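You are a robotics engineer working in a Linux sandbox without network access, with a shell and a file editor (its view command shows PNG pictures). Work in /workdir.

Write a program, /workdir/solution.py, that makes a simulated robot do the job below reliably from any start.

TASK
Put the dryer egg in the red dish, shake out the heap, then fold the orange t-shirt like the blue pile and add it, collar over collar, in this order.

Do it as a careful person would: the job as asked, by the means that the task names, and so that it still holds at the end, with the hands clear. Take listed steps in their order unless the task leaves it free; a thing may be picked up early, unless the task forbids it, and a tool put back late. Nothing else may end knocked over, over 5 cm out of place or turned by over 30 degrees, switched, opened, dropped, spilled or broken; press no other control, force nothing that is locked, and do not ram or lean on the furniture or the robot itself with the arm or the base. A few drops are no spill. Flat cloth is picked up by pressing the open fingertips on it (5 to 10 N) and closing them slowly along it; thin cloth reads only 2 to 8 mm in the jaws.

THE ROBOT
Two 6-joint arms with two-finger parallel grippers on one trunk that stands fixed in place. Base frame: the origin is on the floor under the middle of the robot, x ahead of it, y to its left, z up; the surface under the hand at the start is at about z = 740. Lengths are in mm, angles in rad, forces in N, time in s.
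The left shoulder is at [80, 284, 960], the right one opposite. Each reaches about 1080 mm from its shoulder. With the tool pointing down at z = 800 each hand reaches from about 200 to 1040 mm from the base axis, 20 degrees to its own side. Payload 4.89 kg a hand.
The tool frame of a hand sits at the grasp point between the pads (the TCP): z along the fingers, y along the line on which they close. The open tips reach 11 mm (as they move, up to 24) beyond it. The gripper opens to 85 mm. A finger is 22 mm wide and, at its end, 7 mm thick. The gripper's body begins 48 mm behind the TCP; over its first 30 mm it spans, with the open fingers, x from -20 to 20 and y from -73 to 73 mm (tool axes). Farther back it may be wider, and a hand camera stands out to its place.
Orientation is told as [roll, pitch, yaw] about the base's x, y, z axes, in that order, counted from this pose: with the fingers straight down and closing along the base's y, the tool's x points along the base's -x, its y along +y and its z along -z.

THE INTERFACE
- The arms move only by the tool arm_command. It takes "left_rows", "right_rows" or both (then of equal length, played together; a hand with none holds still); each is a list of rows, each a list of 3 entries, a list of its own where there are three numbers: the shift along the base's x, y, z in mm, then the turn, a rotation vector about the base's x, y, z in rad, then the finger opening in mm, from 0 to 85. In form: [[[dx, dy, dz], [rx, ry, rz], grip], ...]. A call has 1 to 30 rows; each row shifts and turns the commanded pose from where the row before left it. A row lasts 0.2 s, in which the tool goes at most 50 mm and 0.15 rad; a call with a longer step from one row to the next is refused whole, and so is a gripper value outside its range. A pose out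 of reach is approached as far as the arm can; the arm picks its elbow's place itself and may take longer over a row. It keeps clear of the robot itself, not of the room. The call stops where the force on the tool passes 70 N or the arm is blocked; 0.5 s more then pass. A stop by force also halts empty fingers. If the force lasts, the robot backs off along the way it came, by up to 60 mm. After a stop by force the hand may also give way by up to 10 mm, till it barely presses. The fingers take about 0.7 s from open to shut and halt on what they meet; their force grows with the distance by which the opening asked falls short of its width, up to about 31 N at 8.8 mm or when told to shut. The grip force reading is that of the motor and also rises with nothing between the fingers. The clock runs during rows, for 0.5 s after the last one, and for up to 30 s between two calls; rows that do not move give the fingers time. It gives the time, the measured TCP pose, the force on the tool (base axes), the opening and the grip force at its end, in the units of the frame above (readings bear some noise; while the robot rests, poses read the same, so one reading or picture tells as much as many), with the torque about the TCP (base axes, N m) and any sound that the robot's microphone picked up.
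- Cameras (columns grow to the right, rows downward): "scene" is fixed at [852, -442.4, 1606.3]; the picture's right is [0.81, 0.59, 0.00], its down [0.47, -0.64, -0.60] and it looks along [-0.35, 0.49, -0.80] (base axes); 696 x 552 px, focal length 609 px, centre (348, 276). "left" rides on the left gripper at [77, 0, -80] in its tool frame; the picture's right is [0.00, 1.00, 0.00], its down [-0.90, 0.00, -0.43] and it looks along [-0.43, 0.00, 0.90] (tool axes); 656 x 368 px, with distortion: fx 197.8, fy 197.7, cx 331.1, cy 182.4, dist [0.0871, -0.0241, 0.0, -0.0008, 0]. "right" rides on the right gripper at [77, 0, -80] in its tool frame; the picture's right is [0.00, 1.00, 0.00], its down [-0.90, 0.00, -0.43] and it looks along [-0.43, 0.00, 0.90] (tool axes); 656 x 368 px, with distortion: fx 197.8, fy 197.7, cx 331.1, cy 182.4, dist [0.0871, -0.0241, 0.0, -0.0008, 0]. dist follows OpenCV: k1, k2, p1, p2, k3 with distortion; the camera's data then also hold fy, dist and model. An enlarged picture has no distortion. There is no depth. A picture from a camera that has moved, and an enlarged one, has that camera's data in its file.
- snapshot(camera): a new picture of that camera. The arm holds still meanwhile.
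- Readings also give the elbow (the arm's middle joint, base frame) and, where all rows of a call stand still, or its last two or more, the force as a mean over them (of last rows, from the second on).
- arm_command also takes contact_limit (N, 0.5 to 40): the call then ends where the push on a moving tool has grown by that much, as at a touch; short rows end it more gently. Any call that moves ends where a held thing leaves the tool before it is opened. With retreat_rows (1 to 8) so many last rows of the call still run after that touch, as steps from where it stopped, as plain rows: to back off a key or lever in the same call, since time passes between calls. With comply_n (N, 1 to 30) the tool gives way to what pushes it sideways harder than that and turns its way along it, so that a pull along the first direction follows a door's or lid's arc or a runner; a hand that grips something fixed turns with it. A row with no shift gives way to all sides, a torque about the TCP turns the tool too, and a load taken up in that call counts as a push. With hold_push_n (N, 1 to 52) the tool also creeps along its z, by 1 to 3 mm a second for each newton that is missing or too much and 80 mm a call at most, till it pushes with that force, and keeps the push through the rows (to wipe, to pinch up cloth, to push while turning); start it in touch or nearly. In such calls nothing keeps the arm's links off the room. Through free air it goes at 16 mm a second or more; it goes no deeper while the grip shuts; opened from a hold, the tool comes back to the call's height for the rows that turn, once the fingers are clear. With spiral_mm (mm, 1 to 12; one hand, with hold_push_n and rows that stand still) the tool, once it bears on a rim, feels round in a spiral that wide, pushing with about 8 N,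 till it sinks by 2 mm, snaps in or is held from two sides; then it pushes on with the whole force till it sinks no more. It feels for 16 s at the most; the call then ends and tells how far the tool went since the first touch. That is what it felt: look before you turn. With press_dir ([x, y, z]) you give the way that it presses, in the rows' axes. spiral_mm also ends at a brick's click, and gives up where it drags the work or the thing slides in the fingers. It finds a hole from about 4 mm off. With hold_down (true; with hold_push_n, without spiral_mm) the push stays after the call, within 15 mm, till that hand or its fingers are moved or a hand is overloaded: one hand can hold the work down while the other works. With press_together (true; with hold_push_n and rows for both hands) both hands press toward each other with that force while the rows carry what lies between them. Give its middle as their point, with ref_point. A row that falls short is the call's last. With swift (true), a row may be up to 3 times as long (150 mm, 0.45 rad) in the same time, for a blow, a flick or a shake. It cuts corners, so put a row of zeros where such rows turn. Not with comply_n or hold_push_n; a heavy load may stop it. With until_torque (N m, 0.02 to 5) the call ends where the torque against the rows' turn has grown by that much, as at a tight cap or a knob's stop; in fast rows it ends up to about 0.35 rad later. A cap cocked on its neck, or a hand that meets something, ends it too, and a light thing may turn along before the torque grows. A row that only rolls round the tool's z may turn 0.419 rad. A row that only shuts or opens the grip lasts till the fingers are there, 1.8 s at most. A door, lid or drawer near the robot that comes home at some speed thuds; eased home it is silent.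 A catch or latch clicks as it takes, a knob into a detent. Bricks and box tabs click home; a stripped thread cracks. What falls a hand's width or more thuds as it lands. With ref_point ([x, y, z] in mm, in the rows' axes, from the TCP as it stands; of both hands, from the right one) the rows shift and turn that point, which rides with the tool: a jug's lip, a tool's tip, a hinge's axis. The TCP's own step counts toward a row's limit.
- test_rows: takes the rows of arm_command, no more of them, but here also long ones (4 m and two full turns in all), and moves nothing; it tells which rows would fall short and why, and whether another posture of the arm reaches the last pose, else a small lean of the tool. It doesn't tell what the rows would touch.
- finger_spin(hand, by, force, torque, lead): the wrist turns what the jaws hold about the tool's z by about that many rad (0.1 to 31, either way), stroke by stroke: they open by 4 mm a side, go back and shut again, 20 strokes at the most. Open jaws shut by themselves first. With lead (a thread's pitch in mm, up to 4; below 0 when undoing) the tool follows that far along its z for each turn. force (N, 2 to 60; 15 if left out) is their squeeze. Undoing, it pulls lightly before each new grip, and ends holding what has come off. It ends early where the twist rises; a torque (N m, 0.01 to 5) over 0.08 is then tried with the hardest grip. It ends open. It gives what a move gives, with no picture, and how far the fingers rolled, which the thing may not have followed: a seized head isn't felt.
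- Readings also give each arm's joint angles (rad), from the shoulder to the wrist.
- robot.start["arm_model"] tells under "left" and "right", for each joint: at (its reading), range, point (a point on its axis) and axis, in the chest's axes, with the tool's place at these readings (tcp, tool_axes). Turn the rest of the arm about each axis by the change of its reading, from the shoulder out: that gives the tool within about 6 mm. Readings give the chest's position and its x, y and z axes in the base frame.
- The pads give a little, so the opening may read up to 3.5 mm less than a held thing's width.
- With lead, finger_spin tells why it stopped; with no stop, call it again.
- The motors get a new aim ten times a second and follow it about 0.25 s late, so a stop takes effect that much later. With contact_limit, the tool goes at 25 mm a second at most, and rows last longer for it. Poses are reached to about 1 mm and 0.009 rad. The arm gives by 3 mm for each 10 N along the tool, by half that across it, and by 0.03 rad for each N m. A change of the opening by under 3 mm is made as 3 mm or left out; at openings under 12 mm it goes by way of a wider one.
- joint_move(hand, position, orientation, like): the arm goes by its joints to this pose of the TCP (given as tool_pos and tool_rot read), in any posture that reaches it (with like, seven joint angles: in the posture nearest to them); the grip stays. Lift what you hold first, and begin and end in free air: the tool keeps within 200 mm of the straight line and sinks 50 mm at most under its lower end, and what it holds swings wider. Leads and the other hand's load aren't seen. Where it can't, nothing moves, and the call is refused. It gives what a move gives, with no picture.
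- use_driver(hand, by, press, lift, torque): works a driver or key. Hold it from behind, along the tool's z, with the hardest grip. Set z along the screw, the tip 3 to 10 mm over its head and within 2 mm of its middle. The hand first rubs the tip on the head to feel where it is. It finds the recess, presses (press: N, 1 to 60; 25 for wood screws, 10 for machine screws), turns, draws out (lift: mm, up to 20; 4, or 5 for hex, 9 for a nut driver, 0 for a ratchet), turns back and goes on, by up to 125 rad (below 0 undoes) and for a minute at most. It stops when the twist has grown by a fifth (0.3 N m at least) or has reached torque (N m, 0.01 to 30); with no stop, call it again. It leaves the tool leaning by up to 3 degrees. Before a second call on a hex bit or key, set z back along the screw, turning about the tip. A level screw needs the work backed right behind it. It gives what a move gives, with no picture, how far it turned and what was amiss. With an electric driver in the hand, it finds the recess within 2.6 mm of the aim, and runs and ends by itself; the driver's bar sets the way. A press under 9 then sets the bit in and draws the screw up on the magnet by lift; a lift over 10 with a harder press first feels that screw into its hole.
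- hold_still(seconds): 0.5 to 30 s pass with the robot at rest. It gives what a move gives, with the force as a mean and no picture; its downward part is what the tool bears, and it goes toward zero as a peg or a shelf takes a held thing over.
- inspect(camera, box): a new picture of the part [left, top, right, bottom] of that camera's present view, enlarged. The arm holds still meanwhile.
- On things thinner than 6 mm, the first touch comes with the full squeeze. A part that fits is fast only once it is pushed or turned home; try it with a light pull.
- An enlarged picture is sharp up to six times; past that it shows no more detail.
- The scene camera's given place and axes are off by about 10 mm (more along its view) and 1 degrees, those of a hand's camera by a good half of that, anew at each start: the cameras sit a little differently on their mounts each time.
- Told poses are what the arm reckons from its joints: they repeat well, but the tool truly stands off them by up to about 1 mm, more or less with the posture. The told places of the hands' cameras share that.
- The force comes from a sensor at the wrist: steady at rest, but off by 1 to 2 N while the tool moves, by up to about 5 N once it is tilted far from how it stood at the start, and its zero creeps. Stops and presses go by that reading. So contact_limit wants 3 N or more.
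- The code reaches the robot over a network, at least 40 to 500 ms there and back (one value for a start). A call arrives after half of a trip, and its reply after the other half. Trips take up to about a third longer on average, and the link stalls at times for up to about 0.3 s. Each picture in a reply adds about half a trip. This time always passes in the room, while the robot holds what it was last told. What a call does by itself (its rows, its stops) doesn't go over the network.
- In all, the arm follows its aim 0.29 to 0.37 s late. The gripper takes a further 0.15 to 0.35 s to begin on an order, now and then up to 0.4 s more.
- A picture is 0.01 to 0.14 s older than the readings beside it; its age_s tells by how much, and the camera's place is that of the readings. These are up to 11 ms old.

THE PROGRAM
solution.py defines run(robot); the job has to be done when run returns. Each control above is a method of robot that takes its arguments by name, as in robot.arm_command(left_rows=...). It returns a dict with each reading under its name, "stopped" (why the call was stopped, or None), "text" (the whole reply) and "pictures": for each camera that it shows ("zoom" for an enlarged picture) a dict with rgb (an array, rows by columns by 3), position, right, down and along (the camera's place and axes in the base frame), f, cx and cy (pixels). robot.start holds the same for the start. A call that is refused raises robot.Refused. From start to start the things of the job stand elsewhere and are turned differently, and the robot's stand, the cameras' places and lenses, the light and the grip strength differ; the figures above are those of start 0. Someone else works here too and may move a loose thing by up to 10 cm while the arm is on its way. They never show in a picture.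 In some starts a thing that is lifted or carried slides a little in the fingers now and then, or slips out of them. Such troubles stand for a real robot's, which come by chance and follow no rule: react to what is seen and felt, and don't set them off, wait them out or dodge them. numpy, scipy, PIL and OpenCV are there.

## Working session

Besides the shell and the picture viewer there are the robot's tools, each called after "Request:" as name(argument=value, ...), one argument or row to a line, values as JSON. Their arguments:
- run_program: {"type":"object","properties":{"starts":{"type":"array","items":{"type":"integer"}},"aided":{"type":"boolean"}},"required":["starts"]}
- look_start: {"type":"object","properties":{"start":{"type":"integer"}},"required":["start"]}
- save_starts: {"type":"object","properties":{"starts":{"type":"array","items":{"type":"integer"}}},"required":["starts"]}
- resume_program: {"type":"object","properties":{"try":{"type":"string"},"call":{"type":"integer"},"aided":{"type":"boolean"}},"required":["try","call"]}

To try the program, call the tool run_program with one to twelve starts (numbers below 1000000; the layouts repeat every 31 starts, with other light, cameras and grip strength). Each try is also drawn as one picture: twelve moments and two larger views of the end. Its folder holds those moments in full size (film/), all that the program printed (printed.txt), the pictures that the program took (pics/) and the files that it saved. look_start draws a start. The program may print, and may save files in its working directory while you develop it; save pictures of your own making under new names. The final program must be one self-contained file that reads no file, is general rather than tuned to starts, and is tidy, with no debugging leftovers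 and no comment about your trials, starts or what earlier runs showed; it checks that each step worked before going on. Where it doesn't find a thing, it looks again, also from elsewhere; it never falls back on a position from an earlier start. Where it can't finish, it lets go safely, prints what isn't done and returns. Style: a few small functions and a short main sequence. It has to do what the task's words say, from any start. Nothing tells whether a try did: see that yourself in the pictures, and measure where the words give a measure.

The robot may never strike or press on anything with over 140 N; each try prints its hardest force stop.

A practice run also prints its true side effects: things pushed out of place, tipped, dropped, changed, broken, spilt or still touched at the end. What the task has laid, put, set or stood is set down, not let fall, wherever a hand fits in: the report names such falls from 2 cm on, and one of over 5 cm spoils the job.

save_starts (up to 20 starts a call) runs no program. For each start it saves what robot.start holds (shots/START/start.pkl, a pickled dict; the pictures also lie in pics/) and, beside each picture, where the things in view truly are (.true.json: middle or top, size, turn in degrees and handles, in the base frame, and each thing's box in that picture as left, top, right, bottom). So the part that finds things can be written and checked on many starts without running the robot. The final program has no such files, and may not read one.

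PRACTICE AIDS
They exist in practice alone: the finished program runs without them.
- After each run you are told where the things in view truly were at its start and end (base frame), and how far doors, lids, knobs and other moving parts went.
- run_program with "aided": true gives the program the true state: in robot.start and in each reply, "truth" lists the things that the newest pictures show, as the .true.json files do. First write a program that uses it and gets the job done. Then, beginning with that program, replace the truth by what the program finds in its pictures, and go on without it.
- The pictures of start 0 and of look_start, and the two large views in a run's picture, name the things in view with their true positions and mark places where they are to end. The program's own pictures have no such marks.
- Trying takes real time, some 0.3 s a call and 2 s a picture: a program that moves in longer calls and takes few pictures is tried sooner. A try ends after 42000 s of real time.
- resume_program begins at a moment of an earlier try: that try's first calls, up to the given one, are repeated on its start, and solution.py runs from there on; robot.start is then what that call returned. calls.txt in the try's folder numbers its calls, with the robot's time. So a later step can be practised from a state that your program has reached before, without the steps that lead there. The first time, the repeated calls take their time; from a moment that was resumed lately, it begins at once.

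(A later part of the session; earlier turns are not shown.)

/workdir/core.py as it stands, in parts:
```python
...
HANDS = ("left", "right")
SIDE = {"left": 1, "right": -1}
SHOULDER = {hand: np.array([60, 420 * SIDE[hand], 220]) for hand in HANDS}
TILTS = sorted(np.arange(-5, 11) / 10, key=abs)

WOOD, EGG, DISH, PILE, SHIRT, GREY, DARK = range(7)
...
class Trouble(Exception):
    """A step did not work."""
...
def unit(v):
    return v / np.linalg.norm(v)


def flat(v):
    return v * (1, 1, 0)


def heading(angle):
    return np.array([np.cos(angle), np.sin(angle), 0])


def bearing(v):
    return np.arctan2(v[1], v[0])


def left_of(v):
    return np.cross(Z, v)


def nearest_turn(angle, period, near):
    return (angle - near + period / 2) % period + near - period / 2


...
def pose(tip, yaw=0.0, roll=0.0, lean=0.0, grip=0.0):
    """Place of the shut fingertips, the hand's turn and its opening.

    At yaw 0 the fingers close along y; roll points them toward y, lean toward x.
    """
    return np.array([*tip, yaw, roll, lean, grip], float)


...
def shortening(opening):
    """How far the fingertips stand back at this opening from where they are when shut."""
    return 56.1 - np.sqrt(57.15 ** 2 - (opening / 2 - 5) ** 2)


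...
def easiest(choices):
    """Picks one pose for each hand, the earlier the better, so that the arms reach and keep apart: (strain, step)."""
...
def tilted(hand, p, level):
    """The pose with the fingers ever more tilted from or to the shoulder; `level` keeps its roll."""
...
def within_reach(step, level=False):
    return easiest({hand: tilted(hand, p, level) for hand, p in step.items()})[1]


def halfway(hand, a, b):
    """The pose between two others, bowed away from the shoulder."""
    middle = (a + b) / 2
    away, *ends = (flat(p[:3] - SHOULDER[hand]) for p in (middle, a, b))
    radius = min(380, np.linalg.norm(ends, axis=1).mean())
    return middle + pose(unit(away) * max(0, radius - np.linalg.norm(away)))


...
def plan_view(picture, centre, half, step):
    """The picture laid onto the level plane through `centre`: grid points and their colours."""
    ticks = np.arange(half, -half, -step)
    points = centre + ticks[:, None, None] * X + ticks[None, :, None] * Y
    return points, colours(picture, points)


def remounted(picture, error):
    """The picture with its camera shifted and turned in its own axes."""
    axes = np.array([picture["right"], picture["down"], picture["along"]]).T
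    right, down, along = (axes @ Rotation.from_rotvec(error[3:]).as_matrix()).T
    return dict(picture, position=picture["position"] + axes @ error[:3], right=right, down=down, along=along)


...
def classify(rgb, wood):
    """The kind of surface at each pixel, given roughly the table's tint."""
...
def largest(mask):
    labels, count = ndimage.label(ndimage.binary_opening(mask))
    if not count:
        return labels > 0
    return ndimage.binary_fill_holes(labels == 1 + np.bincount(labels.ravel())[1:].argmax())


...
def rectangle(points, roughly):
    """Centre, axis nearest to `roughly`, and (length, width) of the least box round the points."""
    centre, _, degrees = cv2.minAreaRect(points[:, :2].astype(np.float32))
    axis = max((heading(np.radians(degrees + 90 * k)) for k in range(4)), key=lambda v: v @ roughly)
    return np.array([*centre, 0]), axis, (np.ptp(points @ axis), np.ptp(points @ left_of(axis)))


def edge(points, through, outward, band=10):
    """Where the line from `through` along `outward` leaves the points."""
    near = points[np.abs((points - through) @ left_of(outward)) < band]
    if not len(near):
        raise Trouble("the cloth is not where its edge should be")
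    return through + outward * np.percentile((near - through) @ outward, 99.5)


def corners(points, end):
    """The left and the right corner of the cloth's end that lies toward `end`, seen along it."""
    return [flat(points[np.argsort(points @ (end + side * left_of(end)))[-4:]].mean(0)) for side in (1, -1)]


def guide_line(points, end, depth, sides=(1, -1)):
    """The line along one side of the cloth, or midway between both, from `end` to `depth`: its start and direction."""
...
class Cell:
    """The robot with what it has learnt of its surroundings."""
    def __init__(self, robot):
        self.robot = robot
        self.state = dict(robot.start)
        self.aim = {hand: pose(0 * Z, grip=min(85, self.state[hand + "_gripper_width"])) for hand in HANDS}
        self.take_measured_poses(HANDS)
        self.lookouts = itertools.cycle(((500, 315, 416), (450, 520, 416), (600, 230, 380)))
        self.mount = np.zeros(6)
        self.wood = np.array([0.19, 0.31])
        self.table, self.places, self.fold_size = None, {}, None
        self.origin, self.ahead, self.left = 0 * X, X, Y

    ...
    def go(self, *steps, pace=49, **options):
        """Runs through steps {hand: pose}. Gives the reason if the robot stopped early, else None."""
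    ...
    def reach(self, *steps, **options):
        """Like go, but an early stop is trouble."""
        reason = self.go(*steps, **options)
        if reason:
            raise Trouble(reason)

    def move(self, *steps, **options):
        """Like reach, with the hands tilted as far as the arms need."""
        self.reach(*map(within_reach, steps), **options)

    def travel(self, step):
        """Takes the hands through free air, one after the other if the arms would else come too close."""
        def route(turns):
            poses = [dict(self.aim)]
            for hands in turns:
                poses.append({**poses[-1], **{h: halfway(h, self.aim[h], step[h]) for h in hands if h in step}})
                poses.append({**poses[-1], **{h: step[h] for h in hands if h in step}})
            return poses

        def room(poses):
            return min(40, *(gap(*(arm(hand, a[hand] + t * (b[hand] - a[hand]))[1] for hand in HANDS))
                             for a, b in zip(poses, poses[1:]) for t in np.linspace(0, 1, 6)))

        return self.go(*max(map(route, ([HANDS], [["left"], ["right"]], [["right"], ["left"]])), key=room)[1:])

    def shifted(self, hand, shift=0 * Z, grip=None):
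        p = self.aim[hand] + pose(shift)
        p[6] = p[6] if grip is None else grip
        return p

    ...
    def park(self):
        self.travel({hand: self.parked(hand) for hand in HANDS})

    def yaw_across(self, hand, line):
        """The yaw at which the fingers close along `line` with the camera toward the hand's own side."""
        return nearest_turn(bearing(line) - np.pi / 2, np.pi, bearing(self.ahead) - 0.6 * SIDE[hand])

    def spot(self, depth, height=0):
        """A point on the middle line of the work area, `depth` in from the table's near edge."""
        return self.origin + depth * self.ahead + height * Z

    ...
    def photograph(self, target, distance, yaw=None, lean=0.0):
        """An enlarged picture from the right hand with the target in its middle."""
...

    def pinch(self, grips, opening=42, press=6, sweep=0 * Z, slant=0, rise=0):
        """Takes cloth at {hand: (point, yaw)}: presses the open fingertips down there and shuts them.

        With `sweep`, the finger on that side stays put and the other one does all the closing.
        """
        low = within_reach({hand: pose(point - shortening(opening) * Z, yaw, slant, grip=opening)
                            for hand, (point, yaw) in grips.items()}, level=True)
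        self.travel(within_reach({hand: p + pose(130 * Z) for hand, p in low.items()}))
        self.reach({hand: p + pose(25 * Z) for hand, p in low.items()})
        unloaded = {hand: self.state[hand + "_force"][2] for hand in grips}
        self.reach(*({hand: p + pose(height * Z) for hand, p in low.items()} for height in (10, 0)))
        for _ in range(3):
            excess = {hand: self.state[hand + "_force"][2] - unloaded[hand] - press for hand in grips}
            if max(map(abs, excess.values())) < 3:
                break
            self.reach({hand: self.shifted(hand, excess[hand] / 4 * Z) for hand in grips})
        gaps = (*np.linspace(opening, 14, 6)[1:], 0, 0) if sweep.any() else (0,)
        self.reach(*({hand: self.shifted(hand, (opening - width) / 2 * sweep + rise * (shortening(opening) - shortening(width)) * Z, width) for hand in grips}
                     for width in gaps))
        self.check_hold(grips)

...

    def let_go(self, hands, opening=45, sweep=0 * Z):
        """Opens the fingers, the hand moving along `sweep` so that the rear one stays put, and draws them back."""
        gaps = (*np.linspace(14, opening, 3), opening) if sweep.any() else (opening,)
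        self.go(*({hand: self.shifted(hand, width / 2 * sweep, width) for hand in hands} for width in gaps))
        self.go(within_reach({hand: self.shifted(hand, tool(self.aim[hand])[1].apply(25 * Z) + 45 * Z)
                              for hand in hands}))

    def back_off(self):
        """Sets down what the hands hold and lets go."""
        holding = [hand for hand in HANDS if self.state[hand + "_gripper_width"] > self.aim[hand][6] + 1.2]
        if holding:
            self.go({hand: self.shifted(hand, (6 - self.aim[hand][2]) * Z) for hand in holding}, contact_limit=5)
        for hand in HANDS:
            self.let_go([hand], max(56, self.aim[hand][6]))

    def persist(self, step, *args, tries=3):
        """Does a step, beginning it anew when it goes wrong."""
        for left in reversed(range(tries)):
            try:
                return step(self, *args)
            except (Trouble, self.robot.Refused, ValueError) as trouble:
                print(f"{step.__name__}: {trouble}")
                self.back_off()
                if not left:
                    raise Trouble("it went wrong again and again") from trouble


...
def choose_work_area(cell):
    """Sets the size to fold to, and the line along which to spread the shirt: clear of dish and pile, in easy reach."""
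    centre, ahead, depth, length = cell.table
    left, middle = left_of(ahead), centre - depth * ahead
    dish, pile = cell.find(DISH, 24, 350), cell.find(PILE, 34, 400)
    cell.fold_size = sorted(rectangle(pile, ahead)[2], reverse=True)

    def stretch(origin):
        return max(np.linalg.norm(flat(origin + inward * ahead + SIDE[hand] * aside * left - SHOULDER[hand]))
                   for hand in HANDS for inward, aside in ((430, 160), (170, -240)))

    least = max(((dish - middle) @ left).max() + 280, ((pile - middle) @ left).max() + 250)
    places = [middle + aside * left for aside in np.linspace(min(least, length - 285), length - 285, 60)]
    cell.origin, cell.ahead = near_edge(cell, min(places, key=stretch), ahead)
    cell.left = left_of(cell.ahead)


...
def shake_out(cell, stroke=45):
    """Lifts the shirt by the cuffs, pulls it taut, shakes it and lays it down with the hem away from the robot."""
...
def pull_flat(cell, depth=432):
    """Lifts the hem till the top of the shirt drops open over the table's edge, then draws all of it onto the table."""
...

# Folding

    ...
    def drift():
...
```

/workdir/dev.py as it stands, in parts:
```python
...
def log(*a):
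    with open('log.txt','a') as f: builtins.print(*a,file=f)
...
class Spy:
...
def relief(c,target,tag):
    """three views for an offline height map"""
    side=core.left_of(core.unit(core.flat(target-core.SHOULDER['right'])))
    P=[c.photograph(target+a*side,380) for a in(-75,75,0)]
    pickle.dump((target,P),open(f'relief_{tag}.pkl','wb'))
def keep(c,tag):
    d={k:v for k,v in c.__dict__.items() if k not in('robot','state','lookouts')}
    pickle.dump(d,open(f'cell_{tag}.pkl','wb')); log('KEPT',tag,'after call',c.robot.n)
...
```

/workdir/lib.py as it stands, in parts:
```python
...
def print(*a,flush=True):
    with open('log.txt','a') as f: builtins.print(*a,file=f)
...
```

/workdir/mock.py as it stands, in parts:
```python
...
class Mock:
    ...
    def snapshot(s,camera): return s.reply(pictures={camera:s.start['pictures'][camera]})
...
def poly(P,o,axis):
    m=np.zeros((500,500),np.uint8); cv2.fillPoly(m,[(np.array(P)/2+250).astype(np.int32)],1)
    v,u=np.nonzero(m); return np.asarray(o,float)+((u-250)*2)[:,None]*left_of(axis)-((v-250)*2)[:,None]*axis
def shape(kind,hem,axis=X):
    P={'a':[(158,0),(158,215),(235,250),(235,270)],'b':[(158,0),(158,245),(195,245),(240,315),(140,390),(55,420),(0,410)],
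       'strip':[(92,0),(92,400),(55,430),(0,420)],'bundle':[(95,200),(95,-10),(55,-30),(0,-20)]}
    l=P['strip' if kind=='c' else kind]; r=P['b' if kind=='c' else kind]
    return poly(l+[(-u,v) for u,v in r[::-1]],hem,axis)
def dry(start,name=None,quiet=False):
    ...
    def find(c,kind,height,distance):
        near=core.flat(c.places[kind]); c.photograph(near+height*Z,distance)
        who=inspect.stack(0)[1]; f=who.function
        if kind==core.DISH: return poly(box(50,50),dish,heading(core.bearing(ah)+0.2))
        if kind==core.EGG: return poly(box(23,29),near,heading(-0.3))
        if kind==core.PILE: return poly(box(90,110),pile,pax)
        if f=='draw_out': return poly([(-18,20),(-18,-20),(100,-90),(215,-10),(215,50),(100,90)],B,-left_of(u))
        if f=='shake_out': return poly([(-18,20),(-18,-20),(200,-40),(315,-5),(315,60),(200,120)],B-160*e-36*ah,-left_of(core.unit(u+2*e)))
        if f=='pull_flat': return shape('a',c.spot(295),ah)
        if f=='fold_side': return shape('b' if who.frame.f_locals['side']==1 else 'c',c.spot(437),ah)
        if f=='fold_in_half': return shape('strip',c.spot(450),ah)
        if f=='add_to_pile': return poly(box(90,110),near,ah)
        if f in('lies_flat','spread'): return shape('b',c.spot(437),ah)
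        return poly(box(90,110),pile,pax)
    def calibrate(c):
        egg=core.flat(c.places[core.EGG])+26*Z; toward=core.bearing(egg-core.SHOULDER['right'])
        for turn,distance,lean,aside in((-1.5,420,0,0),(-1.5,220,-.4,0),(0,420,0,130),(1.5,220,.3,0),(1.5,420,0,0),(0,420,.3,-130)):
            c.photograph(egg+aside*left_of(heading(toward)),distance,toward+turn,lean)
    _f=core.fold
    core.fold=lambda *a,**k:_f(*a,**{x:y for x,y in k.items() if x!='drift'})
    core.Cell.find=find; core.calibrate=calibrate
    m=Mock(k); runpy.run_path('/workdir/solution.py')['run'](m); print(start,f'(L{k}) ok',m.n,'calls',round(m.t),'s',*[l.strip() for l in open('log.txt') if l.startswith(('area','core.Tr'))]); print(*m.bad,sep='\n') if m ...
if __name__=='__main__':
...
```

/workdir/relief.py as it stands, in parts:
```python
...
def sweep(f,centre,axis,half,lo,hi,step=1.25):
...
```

```bash
cd /workdir && cp core.py tmp/core_019.py && python - <<'E'
s=open('core.py').read()
def rep(a,b):
    global s
    assert s.count(a)==1,(s.count(a),a)
    s=s.replace(a,b)
rep('''def halfway(hand, a, b):
    """The pose between two others, bowed away from the shoulder."""
    middle = (a + b) / 2
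''','''def halfway(hand, a, b, early):
    """The pose between two others, bowed away from the shoulder; `early` gives it the second's height and turn."""
    middle = (a + b) / 2
    if early:
        middle[2:] = b[2:]
''')
rep('''        def route(turns):
            poses = [dict(self.aim)]
            for hands in turns:
                poses.append({**poses[-1], **{h: halfway(h, self.aim[h], step[h]) for h in hands if h in step}})
''','''        def route(early, turns):
            poses = [dict(self.aim)]
            for hands in turns:
                poses.append({**poses[-1], **{h: halfway(h, self.aim[h], step[h], early) for h in hands if h in step}})
''')
rep('''for t in np.linspace(0, 1, 6)))

        return self.go(*max(map(route, ([HANDS], [["left"], ["right"]], [["right"], ["left"]])), key=room)[1:])
''','''for t in np.linspace(0, 1, 8)))

        orders = [HANDS], [["left"], ["right"]], [["right"], ["left"]]
        return self.go(*max((route(early, turns) for early in (False, True) for turns in orders), key=room)[1:])
''')
a=s.index('    def pinch(self'); b=s.index('    def let_go(self')
s=s[:a]+'''    def press_down(self, step, force=6):
        """Sets the fingertips on the cloth at these poses, with about this force."""
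        self.reach({hand: p + pose(25 * Z) for hand, p in step.items()})
        unloaded = {hand: self.state[hand + "_force"][2] for hand in step}
        self.reach({hand: p + pose(10 * Z) for hand, p in step.items()}, step)
        for _ in range(3):
            excess = {hand: self.state[hand + "_force"][2] - unloaded[hand] - force for hand in step}
            if max(map(abs, excess.values())) < 3:
                return
            self.reach({hand: self.shifted(hand, excess[hand] / 4 * Z) for hand in step})

    def pinch(self, grips, opening, sweep=0 * Z, slant=0):
        """Takes cloth at {hand: (point, yaw)} by pressing the open fingertips there and shutting them.

        With `sweep`, the finger on that side stays put. A hand that gets nothing takes a wider bite.
        """
        low = within_reach({hand: pose(point, yaw, slant, grip=opening) for hand, (point, yaw) in grips.items()}, level=True)
        self.travel(within_reach({hand: p + pose(130 * Z) for hand, p in low.items()}))
        for bite in np.minimum(opening + np.array([0, 12, 24]), 85):
            self.press_down({hand: p + pose(-shortening(bite) * Z, grip=bite - opening) for hand, p in low.items()})
            if sweep.any():
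                self.reach(*({hand: self.shifted(hand, ((bite - width) * sweep + (shortening(bite) - shortening(width)) * Z) / 2,
                                                 width) for hand in low} for width in (*np.linspace(bite, 14, 6)[1:], 0, 0)))
            else:
                self.reach({hand: self.shifted(hand, grip=0) for hand in low})
            low = {hand: p for hand, p in low.items() if not self.holds([hand])}
            if not low:
                return
        raise Trouble("the fingers got no cloth")

    def holds(self, hands):
        return all(self.state[hand + "_gripper_width"] > self.aim[hand][6] + 1 for hand in hands)

    def check_hold(self, hands):
        if not self.holds(hands):
            raise Trouble("the fingers lost their hold")

'''+s[b:]
rep('''[hand for hand in HANDS if self.state[hand + "_gripper_width"] > self.aim[hand][6] + 1.2]''','''[hand for hand in HANDS if self.holds([hand])]''')
rep('''        self.table, self.places, self.fold_size = None, {}, None
''','''        self.table, self.fold_size, self.places, self.creases = None, None, {}, {}
''')
rep('''    def persist(self, step, *args, tries=3):
        """Does a step, beginning it anew when it goes wrong."""
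        for left in reversed(range(tries)):
            try:
                return step(self, *args)
            except (Trouble, self.robot.Refused, ValueError) as trouble:
                print(f"{step.__name__}: {trouble}")
                self.back_off()
                if not left:
                    raise Trouble("it went wrong again and again") from trouble
''','''    def persist(self, step, tries=3):
        """Does a step, beginning it anew when it goes wrong. Tells whether it worked."""
        for _ in range(tries):
            try:
                step(self)
                return True
            except (Trouble, self.robot.Refused, ValueError) as trouble:
                print(f"{step.__name__}: {trouble}")
                self.back_off()
        return False
''')
rep('''def edge(points, through''','''def folded_outline(points):
    """Like rectangle, for a folded shirt: the axis points to the end that the neck notches."""
    centre, axis, size = rectangle(points, X)
    if size[0] < size[1]:
        axis, size = left_of(axis), size[::-1]
    return centre, min(axis, -axis, key=lambda end: (edge(points, centre, end) - centre) @ end), np.array(size)


def edge(points, through''')
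rep('cell.fold_size = sorted(rectangle(pile, ahead)[2], reverse=True)','cell.fold_size = folded_outline(pile)[2]')
a=s.index('# Folding')
s=s[:a]+'''def spread(cell):
    """Shakes the shirt out, lays it flat and checks by its outline that it lies open."""
    shake_out(cell)
    pull_flat(cell)
    cloth = cell.find(SHIRT, 4, 600)
    hem, axis = guide_line(cloth, cell.ahead, 200)
    across, (length, width) = (cloth - hem) @ left_of(axis), cell.fold_size
    if (np.ptp(cloth @ axis) < 1.8 * length or min(across.max(), -across.min()) < 0.9 * width
            or np.linalg.norm(np.subtract(*corners(cloth, axis))) < 1.55 * width):
        raise Trouble("the shirt does not lie flat")


# Folding

def fold(cell, edges, crease, outward, opening=42, inset=4, loop=0, drop=8, tilt=0.5, arch=0.85, slide=0, drift=lambda: 0 * Z):
    """Takes the cloth's edge at {hand: point} and lays it over the crease line.

    The cloth is first drawn outward by `slide`; `drift` tells, half way, how far the lower layer has shifted.
    """
    yaws = {hand: cell.yaw_across(hand, outward) for hand in edges}
    cell.pinch({hand: (point - inset * outward, yaws[hand]) for hand, point in edges.items()}, opening)
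    taken = {hand: cell.shifted(hand, slide * outward + 12 * Z) for hand in edges}
    if slide:
        cell.move(taken, pace=30)
    steps = [{} for _ in range(5)]
    for hand, point in edges.items():
        flap = (point - crease) @ outward - inset - DRAG
        hinge = flat(point) - (inset + flap - slide) * outward
        roll = tilt * left_of(heading(yaws[hand])) @ outward
        top = arch * flap
        arc = ((0.8 * flap, 0.35 * top), (0.6 * flap, 0.7 * top), (0, top), (-0.6 * flap, 0.6 * top + drop),
               (loop + opening / 2 - DRAG - flap, drop))
        for k, (out, up) in enumerate(arc):
            steps[k][hand] = pose(hinge + out * outward + up * Z, yaws[hand], roll * max(0, k - 1) / 3)
    if cell.go(*map(within_reach, steps[:3]), pace=35) or not cell.holds(edges):
        cell.move(taken, pace=35)
        raise Trouble("the edge could not be lifted")
    shift = pose(drift())
    steps = [{hand: p + shift for hand, p in step.items()} for step in steps[3:]]
    if cell.go(*map(within_reach, steps), pace=35):
        cell.move(steps[-1], pace=35)
    cell.let_go(edges, 40, -outward)


def fold_side(cell, side, crease, axis):
    """Folds in what lies beyond the crease on the left (1) or the right (-1), by the hem's corner and the sleeve."""
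    outward = side * left_of(axis)
    for tries in range(3):
        cloth = cell.find(SHIRT, 4, 600)
        points = edge(cloth, crease - 18 * axis, outward), edge(cloth, crease - 315 * axis, outward, 5)
        points = [point for point in points if (point - crease) @ outward > 25]
        if not points:
            return
        edges = min((dict(zip(hands, points)) for hands in (HANDS, HANDS[::-1])), key=lambda edges: easiest(
            {hand: tilted(hand, pose(point, cell.yaw_across(hand, outward)), True) for hand, point in edges.items()})[0])
        fold(cell, edges, crease, outward, drop=8 if side == 1 else 12)
    raise Trouble("the side does not stay folded in")


def fold_left_side(cell):
    if "left" not in cell.creases:
        hem, axis = guide_line(cell.find(SHIRT, 4, 600), cell.ahead, 200)
        cell.creases["left"] = hem + (cell.fold_size[1] / 2 + DRAG) * left_of(axis), axis
    fold_side(cell, 1, *cell.creases["left"])


def fold_right_side(cell):
    if "right" not in cell.creases:
        hem, axis = guide_line(cell.find(SHIRT, 4, 600), cell.ahead, 360, [1])
        cell.creases["right"] = hem - (cell.fold_size[1] - 16) * left_of(axis), axis
    fold_side(cell, -1, *cell.creases["right"])


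def hem_drift(cell, expected, axis):
    """How far the middle of the hem lies from where it is expected, seen from the right hand as it stands."""
    picture = remounted(cell.picture(cell.robot.snapshot(camera="right")), cell.mount)
    points, rgb = plan_view(picture, expected + 8 * Z, 200, 1.5)
    end = largest((classify(rgb, cell.wood) == SHIRT) & ((points - expected) @ axis > -70))
    shift = np.mean(corners(points[end], axis), 0) - expected if end.any() else 0 * Z
    return shift if np.linalg.norm(shift) < 45 else 0 * Z


HALF = dict(opening=48, inset=6, loop=0, drop=16, tilt=0.6, arch=0.92)
def fold_in_half(cell):
    """Lays the collar end over the hem end, to the pile's length; first draws the shirt nearer if the arms need it."""
    cloth = cell.find(SHIRT, 6, 600)
    hem, axis = guide_line(cloth, cell.ahead, 0.8 * np.ptp(cloth @ cell.ahead))
    length, left = np.percentile((hem - cloth) @ axis, 99.9), left_of(axis)
    if length < 1.6 * cell.fold_size[0]:
        raise Trouble("the shirt is not folded to the pile's size")
    chest = hem - (length - 80) * axis
    edges = {hand: edge(cloth, edge(cloth, chest, SIDE[hand] * left, 25) - 14 * SIDE[hand] * left, -axis, 6) for hand in HANDS}
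    stretch = max(np.linalg.norm(flat(hem + SIDE[hand] * 80 * left - SHOULDER[hand])) for hand in HANDS)
    slide = np.clip(stretch - 800, 0, 150)
    crease = hem - (length - cell.fold_size[0] - 14) * axis
    cell.places[SHIRT] = crease + (cell.fold_size[0] / 2 - slide) * axis
    fold(cell, edges, crease, -axis, slide=slide, drift=lambda: hem_drift(cell, hem - (slide + DRAG) * axis, axis), **HALF)
    if np.abs(rectangle(cell.find(SHIRT, 18, 400), axis)[2] - cell.fold_size).max() > 35:
        raise Trouble("the shirt is not folded to the pile's size")


# The pile

MOVE = dict(opening=70, anchored=1, at=100, lift=115, tilt=0.0, slant=0)
def draw_onto(cell, centre, axis):
    """Takes the folded shirt by the middle of its right side and draws it sideways onto the pile.

    The shirt trails like a cart, so the hand swings out past the pile's middle line to bring it in square.
    """
    opening, anchored, at, lift, tilt, slant = MOVE.values()
    inset = 5
    cloth, (length, width) = cell.find(SHIRT, 18, 400), cell.fold_size
    middle, back = guide_line(cloth, -cell.ahead, 160)
    trail, laid = left_of(-back), left_of(axis)
    start = edge(cloth, middle - at * back, -trail)
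    yaw, turn = cell.yaw_across("right", trail), nearest_turn(bearing(laid) - bearing(trail), 2 * np.pi, 0)
    if abs(turn) > 1 or (start - centre) @ laid < width / 2 + 20:
        raise Trouble("the shirt cannot be drawn onto the pile from where it lies")
    cell.pinch({"right": (start + inset * trail, yaw)}, opening, anchored * trail, slant)
    held = inset + opening / 2
    goal = centre + (at + 9 - length / 2) * axis + ((start - middle) @ trail + held - 16) * laid
    start, run_up = flat(cell.aim["right"][:3]), width - held + 52
    approach = laid - 0.5 * ((start + 155 * trail - goal) @ axis) / run_up * axis
    away = unit(goal + run_up * approach - start)
    cell.move({"right": pose(start + 20 * away + 30 * Z, yaw, tilt / 2)},
              {"right": pose(start + 60 * away + 75 * Z, yaw + turn / 3, tilt)},
              *({"right": pose(goal + out * approach + up * Z, yaw + turn, tilt)} for out, up in
                ((run_up, 85), (run_up - 70, lift), (65, lift), (20, (50 + lift) / 2), (0, 54))), pace=30)
    cell.check_hold(["right"])
    cell.let_go(["right"], 36, -laid)


def add_to_pile(cell):
    centre, axis, size = folded_outline(cell.find(PILE, 34, 400))
    if np.abs(size - cell.fold_size).max() > 20:
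        raise Trouble("the pile is partly covered")
    draw_onto(cell, centre, axis)
    cell.places[SHIRT] = centre


def check_pile(cell):
    offsets = (cell.find(SHIRT, 52, 400) - cell.pile[0]) @ np.array([cell.pile[1], left_of(cell.pile[1])]).T
    misfit = np.abs(np.abs(np.percentile(offsets, (0.2, 99.8), axis=0)) - cell.fold_size / 2).max()
    if misfit > 25:
        raise Trouble(f"an edge of the shirt is {misfit:.0f} mm off the pile's")


JOB = (("put the dryer egg in the red dish", (survey, put_egg_in_dish)),
       ("shake out the heap", (calibrate, choose_work_area, draw_out, spread)),
       ("fold the t-shirt", (fold_left_side, fold_right_side, fold_in_half)),
       ("add it to the pile", (add_to_pile, check_pile)))


def run(robot):
    cell = Cell(robot)
    for done, (_, steps) in enumerate(JOB):
        if not all(map(cell.persist, steps)):
            print("Not done:", "; ".join(name for name, _ in JOB[done:]))
            break
    cell.park()
'''
rep('''    draw_onto(cell, centre, axis)
    cell.places[SHIRT] = centre
''','''    draw_onto(cell, centre, axis)
    cell.pile, cell.places[SHIRT] = (centre, axis), centre
''')
rep('self.table, self.fold_size, self.places, self.creases = None, None, {}, {}','self.table = self.fold_size = self.pile = None\n        self.places, self.creases = {}, {}')
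rep('''TILTS = sorted''','''DRAG = 8  # how far a fold drags the cloth along
TILTS = sorted''')
open('core.py','w').write(s)
E
cat > solution.py <<'E'
import sys,os,pickle,traceback; sys.path.insert(0,'/workdir')
import dev
from dev import log
from core import *
import core
A=dict(); B=dict(opening=60,anchored=0.5,lift=105,tilt=0.4,slant=0.1); C=dict(opening=64,lift=110,tilt=0.2,slant=0.05)
H1=dict(); H2=dict(opening=44,inset=6); H3=dict(opening=44,inset=9,tilt=0.7)
V={187:(H1,A),218:(H2,B),189:(H3,C),204:(H1,B),194:(H2,A),186:(H3,B),190:(H1,C),213:(H2,C),205:(H3,A),188:(H1,A),214:(H2,B),200:(H3,C)}
def run(robot):
    S=int(os.getcwd().split('start')[-1]); spy=dev.Spy(robot); c=Cell(spy); v=V.get(S,({},{}))
    core.HALF.update(v[0]); core.MOVE.update(v[1]); log(core.HALF,core.MOVE)
    for _,steps in core.JOB:
        for f in steps:
            if not c.persist(getattr(core,f.__name__),tries=2):
                log('FAILED',f.__name__); spy.snapshot(camera='scene'); c.photograph(c.spot(230,4),700); return
            if f is spread: dev.keep(c,'flat')
            if f is fold_right_side: dev.keep(c,'strip')
            if f is fold_in_half: dev.relief(c,flat(c.places[SHIRT])+15*Z,'bundle'); dev.keep(c,'bundle')
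            if f is add_to_pile:
                ce,ax=c.pile; pickle.dump((ce,ax,c.fold_size),open('pile.pkl','wb')); dev.relief(c,ce+55*Z,'end')
    c.park()
E
python - <<'E'
s=open('/workdir/mock.py').read()
s=s.replace("""        if kind==core.PILE: return poly(box(90,110),pile,pax)""","""        if kind==core.PILE: return poly([(90,110),(-90,110),(-90,-95),(-55,-110),(0,-98),(55,-110),(90,-95)],pile,pax)""")
s=s.replace("""        if f=='fold_side': return shape('b' if who.frame.f_locals['side']==1 else 'c',c.spot(437),ah)
        if f=='fold_in_half': return shape('strip',c.spot(450),ah)
        if f=='add_to_pile': return poly(box(90,110),near,ah)""","""        if f=='fold_left_side': return shape('b',c.spot(437),ah)
        if f=='fold_right_side': return shape('c',c.spot(437),ah)
        if f=='fold_side': l=who.frame.f_locals; return shape(('b','c','strip')[(l['side']==-1)+l['tries']],c.spot(437),ah)
        if f=='fold_in_half' and height==6: return shape('strip',c.spot(450),ah)
        if f in('draw_onto','fold_in_half'): return poly(box(90,110),near,ah)""")
s=s.replace("('area','core.Tr')","('FAIL',)")
open('/workdir/mock.py','w').write(s)
E
echo 187 218 189 204 194 186 190 213 205 188 214 200 | xargs -P 8 -n 1 python mock.py 2>&1 | cut -c1-230
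```

```text
213 (L27) ok 100 calls 211 s
   call 55 press_down<pinch<fold<<lambda>: spare [57, 32] gap 34 q6 0.85 lean 0.58 ends [[918, 287, 763], [607, 365, 765]]
   call 56 pinch<fold<<lambda><fold_side: spare [58, 32] gap 38 q6 0.85 lean 0.58 ends [[918, 287, 763], [607, 365, 765]]
186 (L0) ok 100 calls 214 s
189 (L3) ok 99 calls 214 s
   call 64 travel<pinch<fold<<lambda><fold_side: spare [0, 172] gap 54 q6 1.63 lean 0.00 ends [[369, -338, 894], [668, -264, 894]]
204 (L18) ok 99 calls 206 s
   call 16 travel<photograph<calibrate<persist: spare [34, -38] gap 215 q6 2.51 lean 0.00 ends [[330, 580, 1064], [341, -421, 905]]
190 (L4) ok 100 calls 213 s
   call 64 travel<pinch<fold<<lambda><fold_side: spare [-10, 175] gap 53 q6 1.64 lean 0.00 ends [[320, -287, 894], [618, -211, 894]]
218 (L1) ok 101 calls 213 s
   call 13 travel<photograph<calibrate<persist: spare [34, -1] gap 397 q6 1.78 lean 0.00 ends [[330, 580, 1064], [877, -229, 1094]]
   call 17 travel<photograph<calibrate<persist: spare [34, -5] gap 433 q6 1.78 lean 0.00 ends [[330, 580, 1064], [893, -316, 1099]]
   call 93 draw_onto<add_to_pile<persist: spare [-18] gap 246 q6 0.45 lean 0.00 ends [[1100, -190, 841]]
   call 94 draw_onto<add_to_pile<persist: spare [1] gap 452 q6 0.49 lean 0.00 ends [[1104, -211, 817]]
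   call 95 let_go<draw_onto<add_to_pile<persist: spare [-8] gap 452 q6 0.50 lean 0.00 ends [[1114, -226, 817]]
194 (L8) ok 100 calls 213 s
187 (L1) ok 101 calls 214 s
   call 13 travel<photograph<calibrate<persist: spare [34, -1] gap 397 q6 1.78 lean 0.00 ends [[330, 580, 1064], [877, -229, 1094]]
   call 17 travel<photograph<calibrate<persist: spare [34, -5] gap 433 q6 1.78 lean 0.00 ends [[330, 580, 1064], [893, -316, 1099]]
   call 93 draw_onto<add_to_pile<persist: spare [-9] gap 222 q6 0.65 lean 0.00 ends [[1091, -164, 856]]
200 (L14) ok 99 calls 209 s
214 (L28) ok 100 calls 207 s
205 (L19) ok 100 calls 210 s
188 (L2) ok 100 calls 209 s
```

Request:
run_program(
  starts=[187,218,189,204,194,186,190,213,205,188,214,200],
  aided=true,
)

```text
start 187: the program ran to its end; ended at 229 s after 132 calls; force stops 0; side effects: none; picture: runs/020_start187/film.png
truly, at the start (base frame, mm): dryer egg middle [747.0, -166.0, 761.0], turned -124.0 degrees; egg dish top [891.0, -288.0, 745.0], turned -38.0 degrees; orange t-shirt middle [533.0, 276.0, 771.0], its own corners (two of the hem, then the upper outer ends) [[523.0, 244.0, 748.0], [543.0, 261.0, 741.0], [637.0, 271.0, 741.0], [437.0, 315.0, 742.0]], the middle of its top edge [545.0, 322.0, 742.0], 22% lying open; red dish middle [891.0, -288.0, 755.0], turned -38.0 degrees
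truly, at the end (base frame, mm): dryer egg middle [891.0, -286.0, 766.0], turned -92.0 degrees; egg dish top [891.0, -288.0, 745.0], turned -38.0 degrees; orange t-shirt middle [513.0, 275.0, 755.0], its own corners (two of the hem, then the upper outer ends) [[533.0, 373.0, 747.0], [574.0, 316.0, 748.0], [564.0, 166.0, 746.0], [499.0, 347.0, 749.0]], the middle of its top edge [595.0, 367.0, 744.0], 29% lying open
fold_in_half: the shirt is not folded to the pile's size
fold_in_half: the shirt is not folded to the pile's size

start 218: the program ran to its end; ended at 310 s after 160 calls; force stops 0; side effects: none; picture: runs/020_start218/film.png
truly, at the start (base frame, mm): dryer egg middle [747.0, -166.0, 761.0], turned -124.0 degrees; egg dish top [890.0, -288.0, 745.0], turned -38.0 degrees; orange t-shirt middle [533.0, 276.0, 771.0], its own corners (two of the hem, then the upper outer ends) [[523.0, 244.0, 748.0], [544.0, 260.0, 741.0], [637.0, 271.0, 741.0], [437.0, 315.0, 742.0]], the middle of its top edge [545.0, 321.0, 742.0], 22% lying open; red dish middle [890.0, -288.0, 755.0], turned -38.0 degrees
truly, at the end (base frame, mm): dryer egg middle [888.0, -286.0, 766.0], turned -91.0 degrees; egg dish top [890.0, -288.0, 745.0], turned -38.0 degrees; orange t-shirt middle [1104.0, -140.0, 796.0], its own corners (two of the hem, then the upper outer ends) [[1192.0, -79.0, 777.0], [1175.0, -159.0, 790.0], [1139.0, -207.0, 810.0], [1125.0, -182.0, 806.0]], the middle of its top edge [1201.0, -147.0, 781.0], 26% lying open
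check_pile: an edge of the shirt is 39 mm off the pile's
check_pile: an edge of the shirt is 39 mm off the pile's

start 189: the program ran to its end; ended at 295 s after 146 calls; force stops 0; side effects: none; picture: runs/020_start189/film.png
truly, at the start (base frame, mm): dryer egg middle [341.0, -550.0, 761.0], turned 143.0 degrees; egg dish top [319.0, -754.0, 745.0], turned -91.0 degrees; orange t-shirt middle [510.0, -157.0, 771.0], its own corners (two of the hem, then the upper outer ends) [[482.0, -176.0, 748.0], [508.0, -177.0, 741.0], [586.0, -229.0, 741.0], [462.0, -66.0, 742.0]], the middle of its top edge [549.0, -131.0, 742.0], 21% lying open; folded blue t-shirt middle [551.0, -780.0, 771.0], turned -92.0 degrees; folded blue t-shirt middle [549.0, -779.0, 750.0], turned -95.0 degrees; red dish middle [319.0, -754.0, 755.0], turned -91.0 degrees
truly, at the end (base frame, mm): dryer egg middle [320.0, -754.0, 766.0], turned 125.0 degrees; egg dish top [319.0, -754.0, 745.0], turned -91.0 degrees; orange t-shirt middle [541.0, -779.0, 795.0], its own corners (two of the hem, then the upper outer ends) [[633.0, -738.0, 790.0], [629.0, -809.0, 791.0], [587.0, -846.0, 791.0], [553.0, -730.0, 791.0]], the middle of its top edge [648.0, -775.0, 783.0], 26% lying open; red dish middle [319.0, -754.0, 755.0], turned -91.0 degrees; folded blue t-shirt middle [553.0, -795.0, 771.0], turned -89.0 degrees; folded blue t-shirt middle [549.0, -779.0, 750.0], turned -95.0 degrees

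start 204: the program ran to its end; ended at 299 s after 148 calls; force stops 0; side effects: none; picture: runs/020_start204/film.png
truly, at the start (base frame, mm): dryer egg middle [308.0, -200.0, 761.0], turned -176.0 degrees; egg dish top [362.0, -381.0, 745.0], turned -86.0 degrees; orange t-shirt middle [475.0, 325.0, 771.0], its own corners (two of the hem, then the upper outer ends) [[451.0, 301.0, 748.0], [477.0, 306.0, 741.0], [564.0, 270.0, 741.0], [410.0, 405.0, 742.0]], the middle of its top edge [509.0, 358.0, 742.0], 22% lying open; folded blue t-shirt middle [577.0, -372.0, 771.0], turned -101.0 degrees; folded blue t-shirt middle [575.0, -373.0, 750.0], turned -104.0 degrees; red dish middle [362.0, -381.0, 755.0], turned -86.0 degrees
truly, at the end (base frame, mm): dryer egg middle [356.0, -379.0, 766.0], turned -140.0 degrees; egg dish top [362.0, -381.0, 745.0], turned -86.0 degrees; orange t-shirt middle [574.0, -364.0, 795.0], its own corners (two of the hem, then the upper outer ends) [[670.0, -349.0, 791.0], [647.0, -408.0, 792.0], [590.0, -440.0, 791.0], [610.0, -293.0, 791.0]], the middle of its top edge [677.0, -398.0, 783.0], 27% lying open; red dish middle [362.0, -381.0, 755.0], turned -86.0 degrees; folded blue t-shirt middle [576.0, -378.0, 771.0], turned -100.0 degrees

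start 194: the program ran to its end; ended at 326 s after 157 calls; force stops 0; side effects: none; picture: runs/020_start194/film.png
truly, at the start (base frame, mm): dryer egg middle [589.0, -144.0, 761.0], turned -167.0 degrees; egg dish top [600.0, -318.0, 745.0], turned -91.0 degrees; orange t-shirt middle [712.0, 365.0, 771.0], its own corners (two of the hem, then the upper outer ends) [[682.0, 350.0, 748.0], [708.0, 347.0, 741.0], [781.0, 287.0, 741.0], [673.0, 461.0, 742.0]], the middle of its top edge [753.0, 388.0, 742.0], 22% lying open; folded blue t-shirt middle [822.0, -296.0, 771.0], turned -109.0 degrees; red dish middle [600.0, -318.0, 755.0], turned -91.0 degrees; folded blue t-shirt middle [820.0, -291.0, 750.0], turned -111.0 degrees
truly, at the end (base frame, mm): dryer egg middle [600.0, -317.0, 766.0], turned -143.0 degrees; egg dish top [600.0, -318.0, 745.0], turned -91.0 degrees; orange t-shirt middle [838.0, -231.0, 779.0], its own corners (two of the hem, then the upper outer ends) [[894.0, -98.0, 754.0], [965.0, -209.0, 747.0], [898.0, -270.0, 786.0], [860.0, -112.0, 754.0]], the middle of its top edge [911.0, -338.0, 783.0], 38% lying open
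check_pile: an edge of the shirt is 121 mm off the pile's
check_pile: an edge of the shirt is 124 mm off the pile's

start 186: the program ran to its end; ended at 292 s after 160 calls; force stops 0; side effects: none; picture: runs/020_start186/film.png
truly, at the start (base frame, mm): dryer egg middle [572.0, -144.0, 761.0], turned 155.0 degrees; egg dish top [585.0, -289.0, 745.0], turned -80.0 degrees; orange t-shirt middle [723.0, 395.0, 771.0], its own corners (two of the hem, then the upper outer ends) [[697.0, 374.0, 748.0], [723.0, 375.0, 741.0], [805.0, 330.0, 741.0], [667.0, 481.0, 742.0]], the middle of its top edge [760.0, 424.0, 742.0], 21% lying open; folded blue t-shirt middle [796.0, -290.0, 771.0], turned -88.0 degrees; red dish middle [585.0, -289.0, 755.0], turned -80.0 degrees; folded blue t-shirt middle [794.0, -286.0, 750.0], turned -90.0 degrees
truly, at the end (base frame, mm): dryer egg middle [587.0, -287.0, 766.0], turned 138.0 degrees; egg dish top [585.0, -289.0, 745.0], turned -80.0 degrees; orange t-shirt middle [774.0, -237.0, 783.0], its own corners (two of the hem, then the upper outer ends) [[783.0, -92.0, 755.0], [815.0, -119.0, 750.0], [803.0, -375.0, 787.0], [831.0, -186.0, 784.0]], the middle of its top edge [877.0, -260.0, 783.0], 35% lying open
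check_pile: an edge of the shirt is 107 mm off the pile's
check_pile: an edge of the shirt is 112 mm off the pile's

start 190: the program ran to its end; ended at 308 s after 166 calls; force stops 0; side effects: none; picture: runs/020_start190/film.png
truly, at the start (base frame, mm): dryer egg middle [304.0, -554.0, 761.0], turned 175.0 degrees; egg dish top [281.0, -708.0, 745.0], turned -93.0 degrees; orange t-shirt middle [483.0, -93.0, 770.0], its own corners (two of the hem, then the upper outer ends) [[451.0, -105.0, 748.0], [477.0, -112.0, 741.0], [542.0, -179.0, 741.0], [454.0, 6.0, 742.0]], the middle of its top edge [526.0, -76.0, 742.0], 22% lying open; folded blue t-shirt middle [521.0, -727.0, 771.0], turned -109.0 degrees; folded blue t-shirt middle [519.0, -721.0, 750.0], turned -112.0 degrees; red dish middle [281.0, -708.0, 755.0], turned -93.0 degrees
truly, at the end (base frame, mm): dryer egg middle [284.0, -705.0, 766.0], turned -145.0 degrees; egg dish top [281.0, -708.0, 745.0], turned -93.0 degrees; orange t-shirt middle [527.0, -731.0, 795.0], its own corners (two of the hem, then the upper outer ends) [[619.0, -749.0, 795.0], [594.0, -803.0, 792.0], [541.0, -768.0, 794.0], [511.0, -792.0, 794.0]], the middle of its top edge [616.0, -783.0, 787.0], 26% lying open
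check_pile: an edge of the shirt is 30 mm off the pile's
check_pile: an edge of the shirt is 30 mm off the pile's

start 213: the program ran to its end; ended at 282 s after 155 calls; force stops 0; side effects: none; picture: runs/020_start213/film.png
truly, at the start (base frame, mm): dryer egg middle [587.0, -36.0, 761.0], turned -178.0 degrees; egg dish top [585.0, -213.0, 745.0], turned -92.0 degrees; orange t-shirt middle [719.0, 433.0, 770.0], its own corners (two of the hem, then the upper outer ends) [[686.0, 427.0, 748.0], [710.0, 416.0, 741.0], [763.0, 339.0, 741.0], [707.0, 536.0, 742.0]], the middle of its top edge [765.0, 443.0, 742.0], 21% lying open; red dish middle [585.0, -213.0, 755.0], turned -92.0 degrees; folded blue t-shirt middle [818.0, -212.0, 771.0], turned -87.0 degrees; folded blue t-shirt middle [817.0, -207.0, 750.0], turned -90.0 degrees
truly, at the end (base frame, mm): dryer egg middle [581.0, -211.0, 766.0], turned -147.0 degrees; egg dish top [585.0, -213.0, 745.0], turned -92.0 degrees; orange t-shirt middle [813.0, -209.0, 798.0], its own corners (two of the hem, then the upper outer ends) [[915.0, -181.0, 793.0], [886.0, -232.0, 791.0], [857.0, -263.0, 797.0], [778.0, -136.0, 802.0]], the middle of its top edge [917.0, -195.0, 789.0], 25% lying open

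start 205: the program ran to its end; ended at 327 s after 150 calls; force stops 0; side effects: none; picture: runs/020_start205/film.png
truly, at the start (base frame, mm): dryer egg middle [479.0, -169.0, 761.0], turned 167.0 degrees; egg dish top [443.0, -345.0, 745.0], turned -97.0 degrees; orange t-shirt middle [636.0, 341.0, 771.0], its own corners (two of the hem, then the upper outer ends) [[606.0, 327.0, 748.0], [632.0, 323.0, 741.0], [703.0, 261.0, 741.0], [599.0, 438.0, 742.0]], the middle of its top edge [678.0, 363.0, 742.0], 22% lying open; folded blue t-shirt middle [662.0, -342.0, 771.0], turned -104.0 degrees; red dish middle [443.0, -345.0, 755.0], turned -97.0 degrees; folded blue t-shirt middle [660.0, -340.0, 750.0], turned -107.0 degrees
truly, at the end (base frame, mm): dryer egg middle [445.0, -343.0, 766.0], turned -150.0 degrees; egg dish top [443.0, -345.0, 745.0], turned -97.0 degrees; orange t-shirt middle [662.0, -342.0, 796.0], its own corners (two of the hem, then the upper outer ends) [[771.0, -326.0, 791.0], [739.0, -390.0, 796.0], [661.0, -396.0, 790.0], [638.0, -380.0, 804.0]], the middle of its top edge [757.0, -393.0, 796.0], 27% lying open; red dish middle [443.0, -345.0, 755.0], turned -97.0 degrees

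start 188: the program ran to its end; ended at 267 s after 148 calls; force stops 0; side effects: none; picture: runs/020_start188/film.png
truly, at the start (base frame, mm): dryer egg middle [475.0, -165.0, 761.0], turned 154.0 degrees; egg dish top [445.0, -354.0, 745.0], turned -97.0 degrees; orange t-shirt middle [584.0, 329.0, 770.0], its own corners (two of the hem, then the upper outer ends) [[551.0, 329.0, 748.0], [572.0, 314.0, 741.0], [610.0, 228.0, 741.0], [593.0, 432.0, 742.0]], the middle of its top edge [631.0, 330.0, 742.0], 21% lying open; folded blue t-shirt middle [666.0, -384.0, 771.0], turned -81.0 degrees; folded blue t-shirt middle [665.0, -375.0, 750.0], turned -83.0 degrees; red dish middle [445.0, -354.0, 755.0], turned -97.0 degrees
truly, at the end (base frame, mm): dryer egg middle [444.0, -349.0, 766.0], turned 113.0 degrees; egg dish top [445.0, -354.0, 745.0], turned -97.0 degrees; orange t-shirt middle [650.0, -389.0, 795.0], its own corners (two of the hem, then the upper outer ends) [[721.0, -328.0, 792.0], [726.0, -373.0, 791.0], [704.0, -419.0, 791.0], [692.0, -423.0, 803.0]], the middle of its top edge [758.0, -352.0, 783.0], 27% lying open; red dish middle [445.0, -354.0, 755.0], turned -97.0 degrees

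start 214: the program ran to its end; ended at 281 s after 149 calls; force stops 0; side effects: none; picture: runs/020_start214/film.png
truly, at the start (base frame, mm): dryer egg middle [415.0, -158.0, 761.0], turned 169.0 degrees; egg dish top [420.0, -324.0, 745.0], turned -92.0 degrees; orange t-shirt middle [657.0, 320.0, 771.0], its own corners (two of the hem, then the upper outer ends) [[630.0, 299.0, 748.0], [657.0, 300.0, 741.0], [739.0, 255.0, 741.0], [602.0, 407.0, 742.0]], the middle of its top edge [694.0, 349.0, 742.0], 21% lying open; folded blue t-shirt middle [665.0, -289.0, 771.0], turned -78.0 degrees; folded blue t-shirt middle [664.0, -280.0, 750.0], turned -81.0 degrees; red dish middle [420.0, -324.0, 755.0], turned -92.0 degrees
truly, at the end (base frame, mm): dryer egg middle [421.0, -323.0, 766.0], turned 122.0 degrees; egg dish top [420.0, -324.0, 745.0], turned -92.0 degrees; orange t-shirt middle [655.0, -290.0, 794.0], its own corners (two of the hem, then the upper outer ends) [[729.0, -227.0, 790.0], [738.0, -288.0, 792.0], [700.0, -332.0, 790.0], [681.0, -335.0, 800.0]], the middle of its top edge [767.0, -272.0, 783.0], 27% lying open; red dish middle [420.0, -324.0, 755.0], turned -92.0 degrees

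start 200: the program ran to its end; ended at 316 s after 150 calls; force stops 0; side effects: none; picture: runs/020_start200/film.png
truly, at the start (base frame, mm): dryer egg middle [413.0, -97.0, 761.0], turned -168.0 degrees; egg dish top [382.0, -338.0, 745.0], turned -79.0 degrees; orange t-shirt middle [525.0, 356.0, 771.0], its own corners (two of the hem, then the upper outer ends) [[500.0, 333.0, 748.0], [526.0, 337.0, 741.0], [612.0, 298.0, 741.0], [463.0, 438.0, 742.0]], the middle of its top edge [560.0, 388.0, 742.0], 21% lying open; folded blue t-shirt middle [609.0, -322.0, 771.0], turned -100.0 degrees; folded blue t-shirt middle [607.0, -323.0, 750.0], turned -102.0 degrees; red dish middle [382.0, -338.0, 755.0], turned -79.0 degrees
truly, at the end (base frame, mm): dryer egg middle [378.0, -333.0, 766.0], turned -137.0 degrees; egg dish top [382.0, -338.0, 745.0], turned -79.0 degrees; orange t-shirt middle [595.0, -315.0, 796.0], its own corners (two of the hem, then the upper outer ends) [[696.0, -277.0, 792.0], [680.0, -345.0, 791.0], [581.0, -380.0, 790.0], [635.0, -271.0, 791.0]], the middle of its top edge [701.0, -340.0, 792.0], 26% lying open; red dish middle [382.0, -338.0, 755.0], turned -79.0 degrees
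```

```bash
cd /workdir && python mont.py '020_*' fold_side:0,fold_in_half:0,fold_in_half:-1,check_pile:0 245 470 8 && python tmp/stats.py '020_*' 2>&1 | tail -14
```

```text
020_186 | flat A146 L435 l255 r237 hem301 -5d | 444x176 f0.94 n8/14 | 220x179 f0.92 n12/2
020_187 | flat A140 L437 l258 r218 hem305 +1d | 447x179 f0.91 n17/16
020_188 | flat A140 L425 l246 r225 hem309 +1d | 438x182 f0.94 n4/12 | 220x179 f0.93 n12/1
020_189 | flat A142 L434 l256 r224 hem305 +0d | 439x183 f0.94 n8/13 | 220x179 f0.93 n12/1
020_190 | flat A142 L437 l253 r222 hem304 +2d | 445x180 f0.92 n6/20 | 219x178 f0.93 n12/1
020_194 | flat A144 L432 l255 r231 hem301 +0d | 448x189 f0.90 n14/14 | 218x178 f0.92 n12/1
020_200 | flat A138 L425 l254 r220 hem309 +0d | 439x183 f0.94 n5/18 | 218x178 f0.92 n12/1
020_204 | flat A142 L425 l258 r222 hem308 +1d | 439x185 f0.94 n4/15 | 220x178 f0.92 n12/1
020_205 | flat A141 L434 l252 r221 hem308 -1d | 441x180 f0.94 n2/17 | 220x178 f0.92 n12/1
020_213 | flat A141 L433 l251 r221 hem304 +1d | 444x172 f0.92 n13/10 | 219x178 f0.92 n12/2
020_214 | flat A146 L439 l255 r233 hem307 +2d | 442x180 f0.93 n4/16 | 220x179 f0.93 n11/1
020_218 | flat A140 L427 l256 r224 hem303 +2d | 443x176 f0.93 n10/15 | 225x180 f0.93 n12/1
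```

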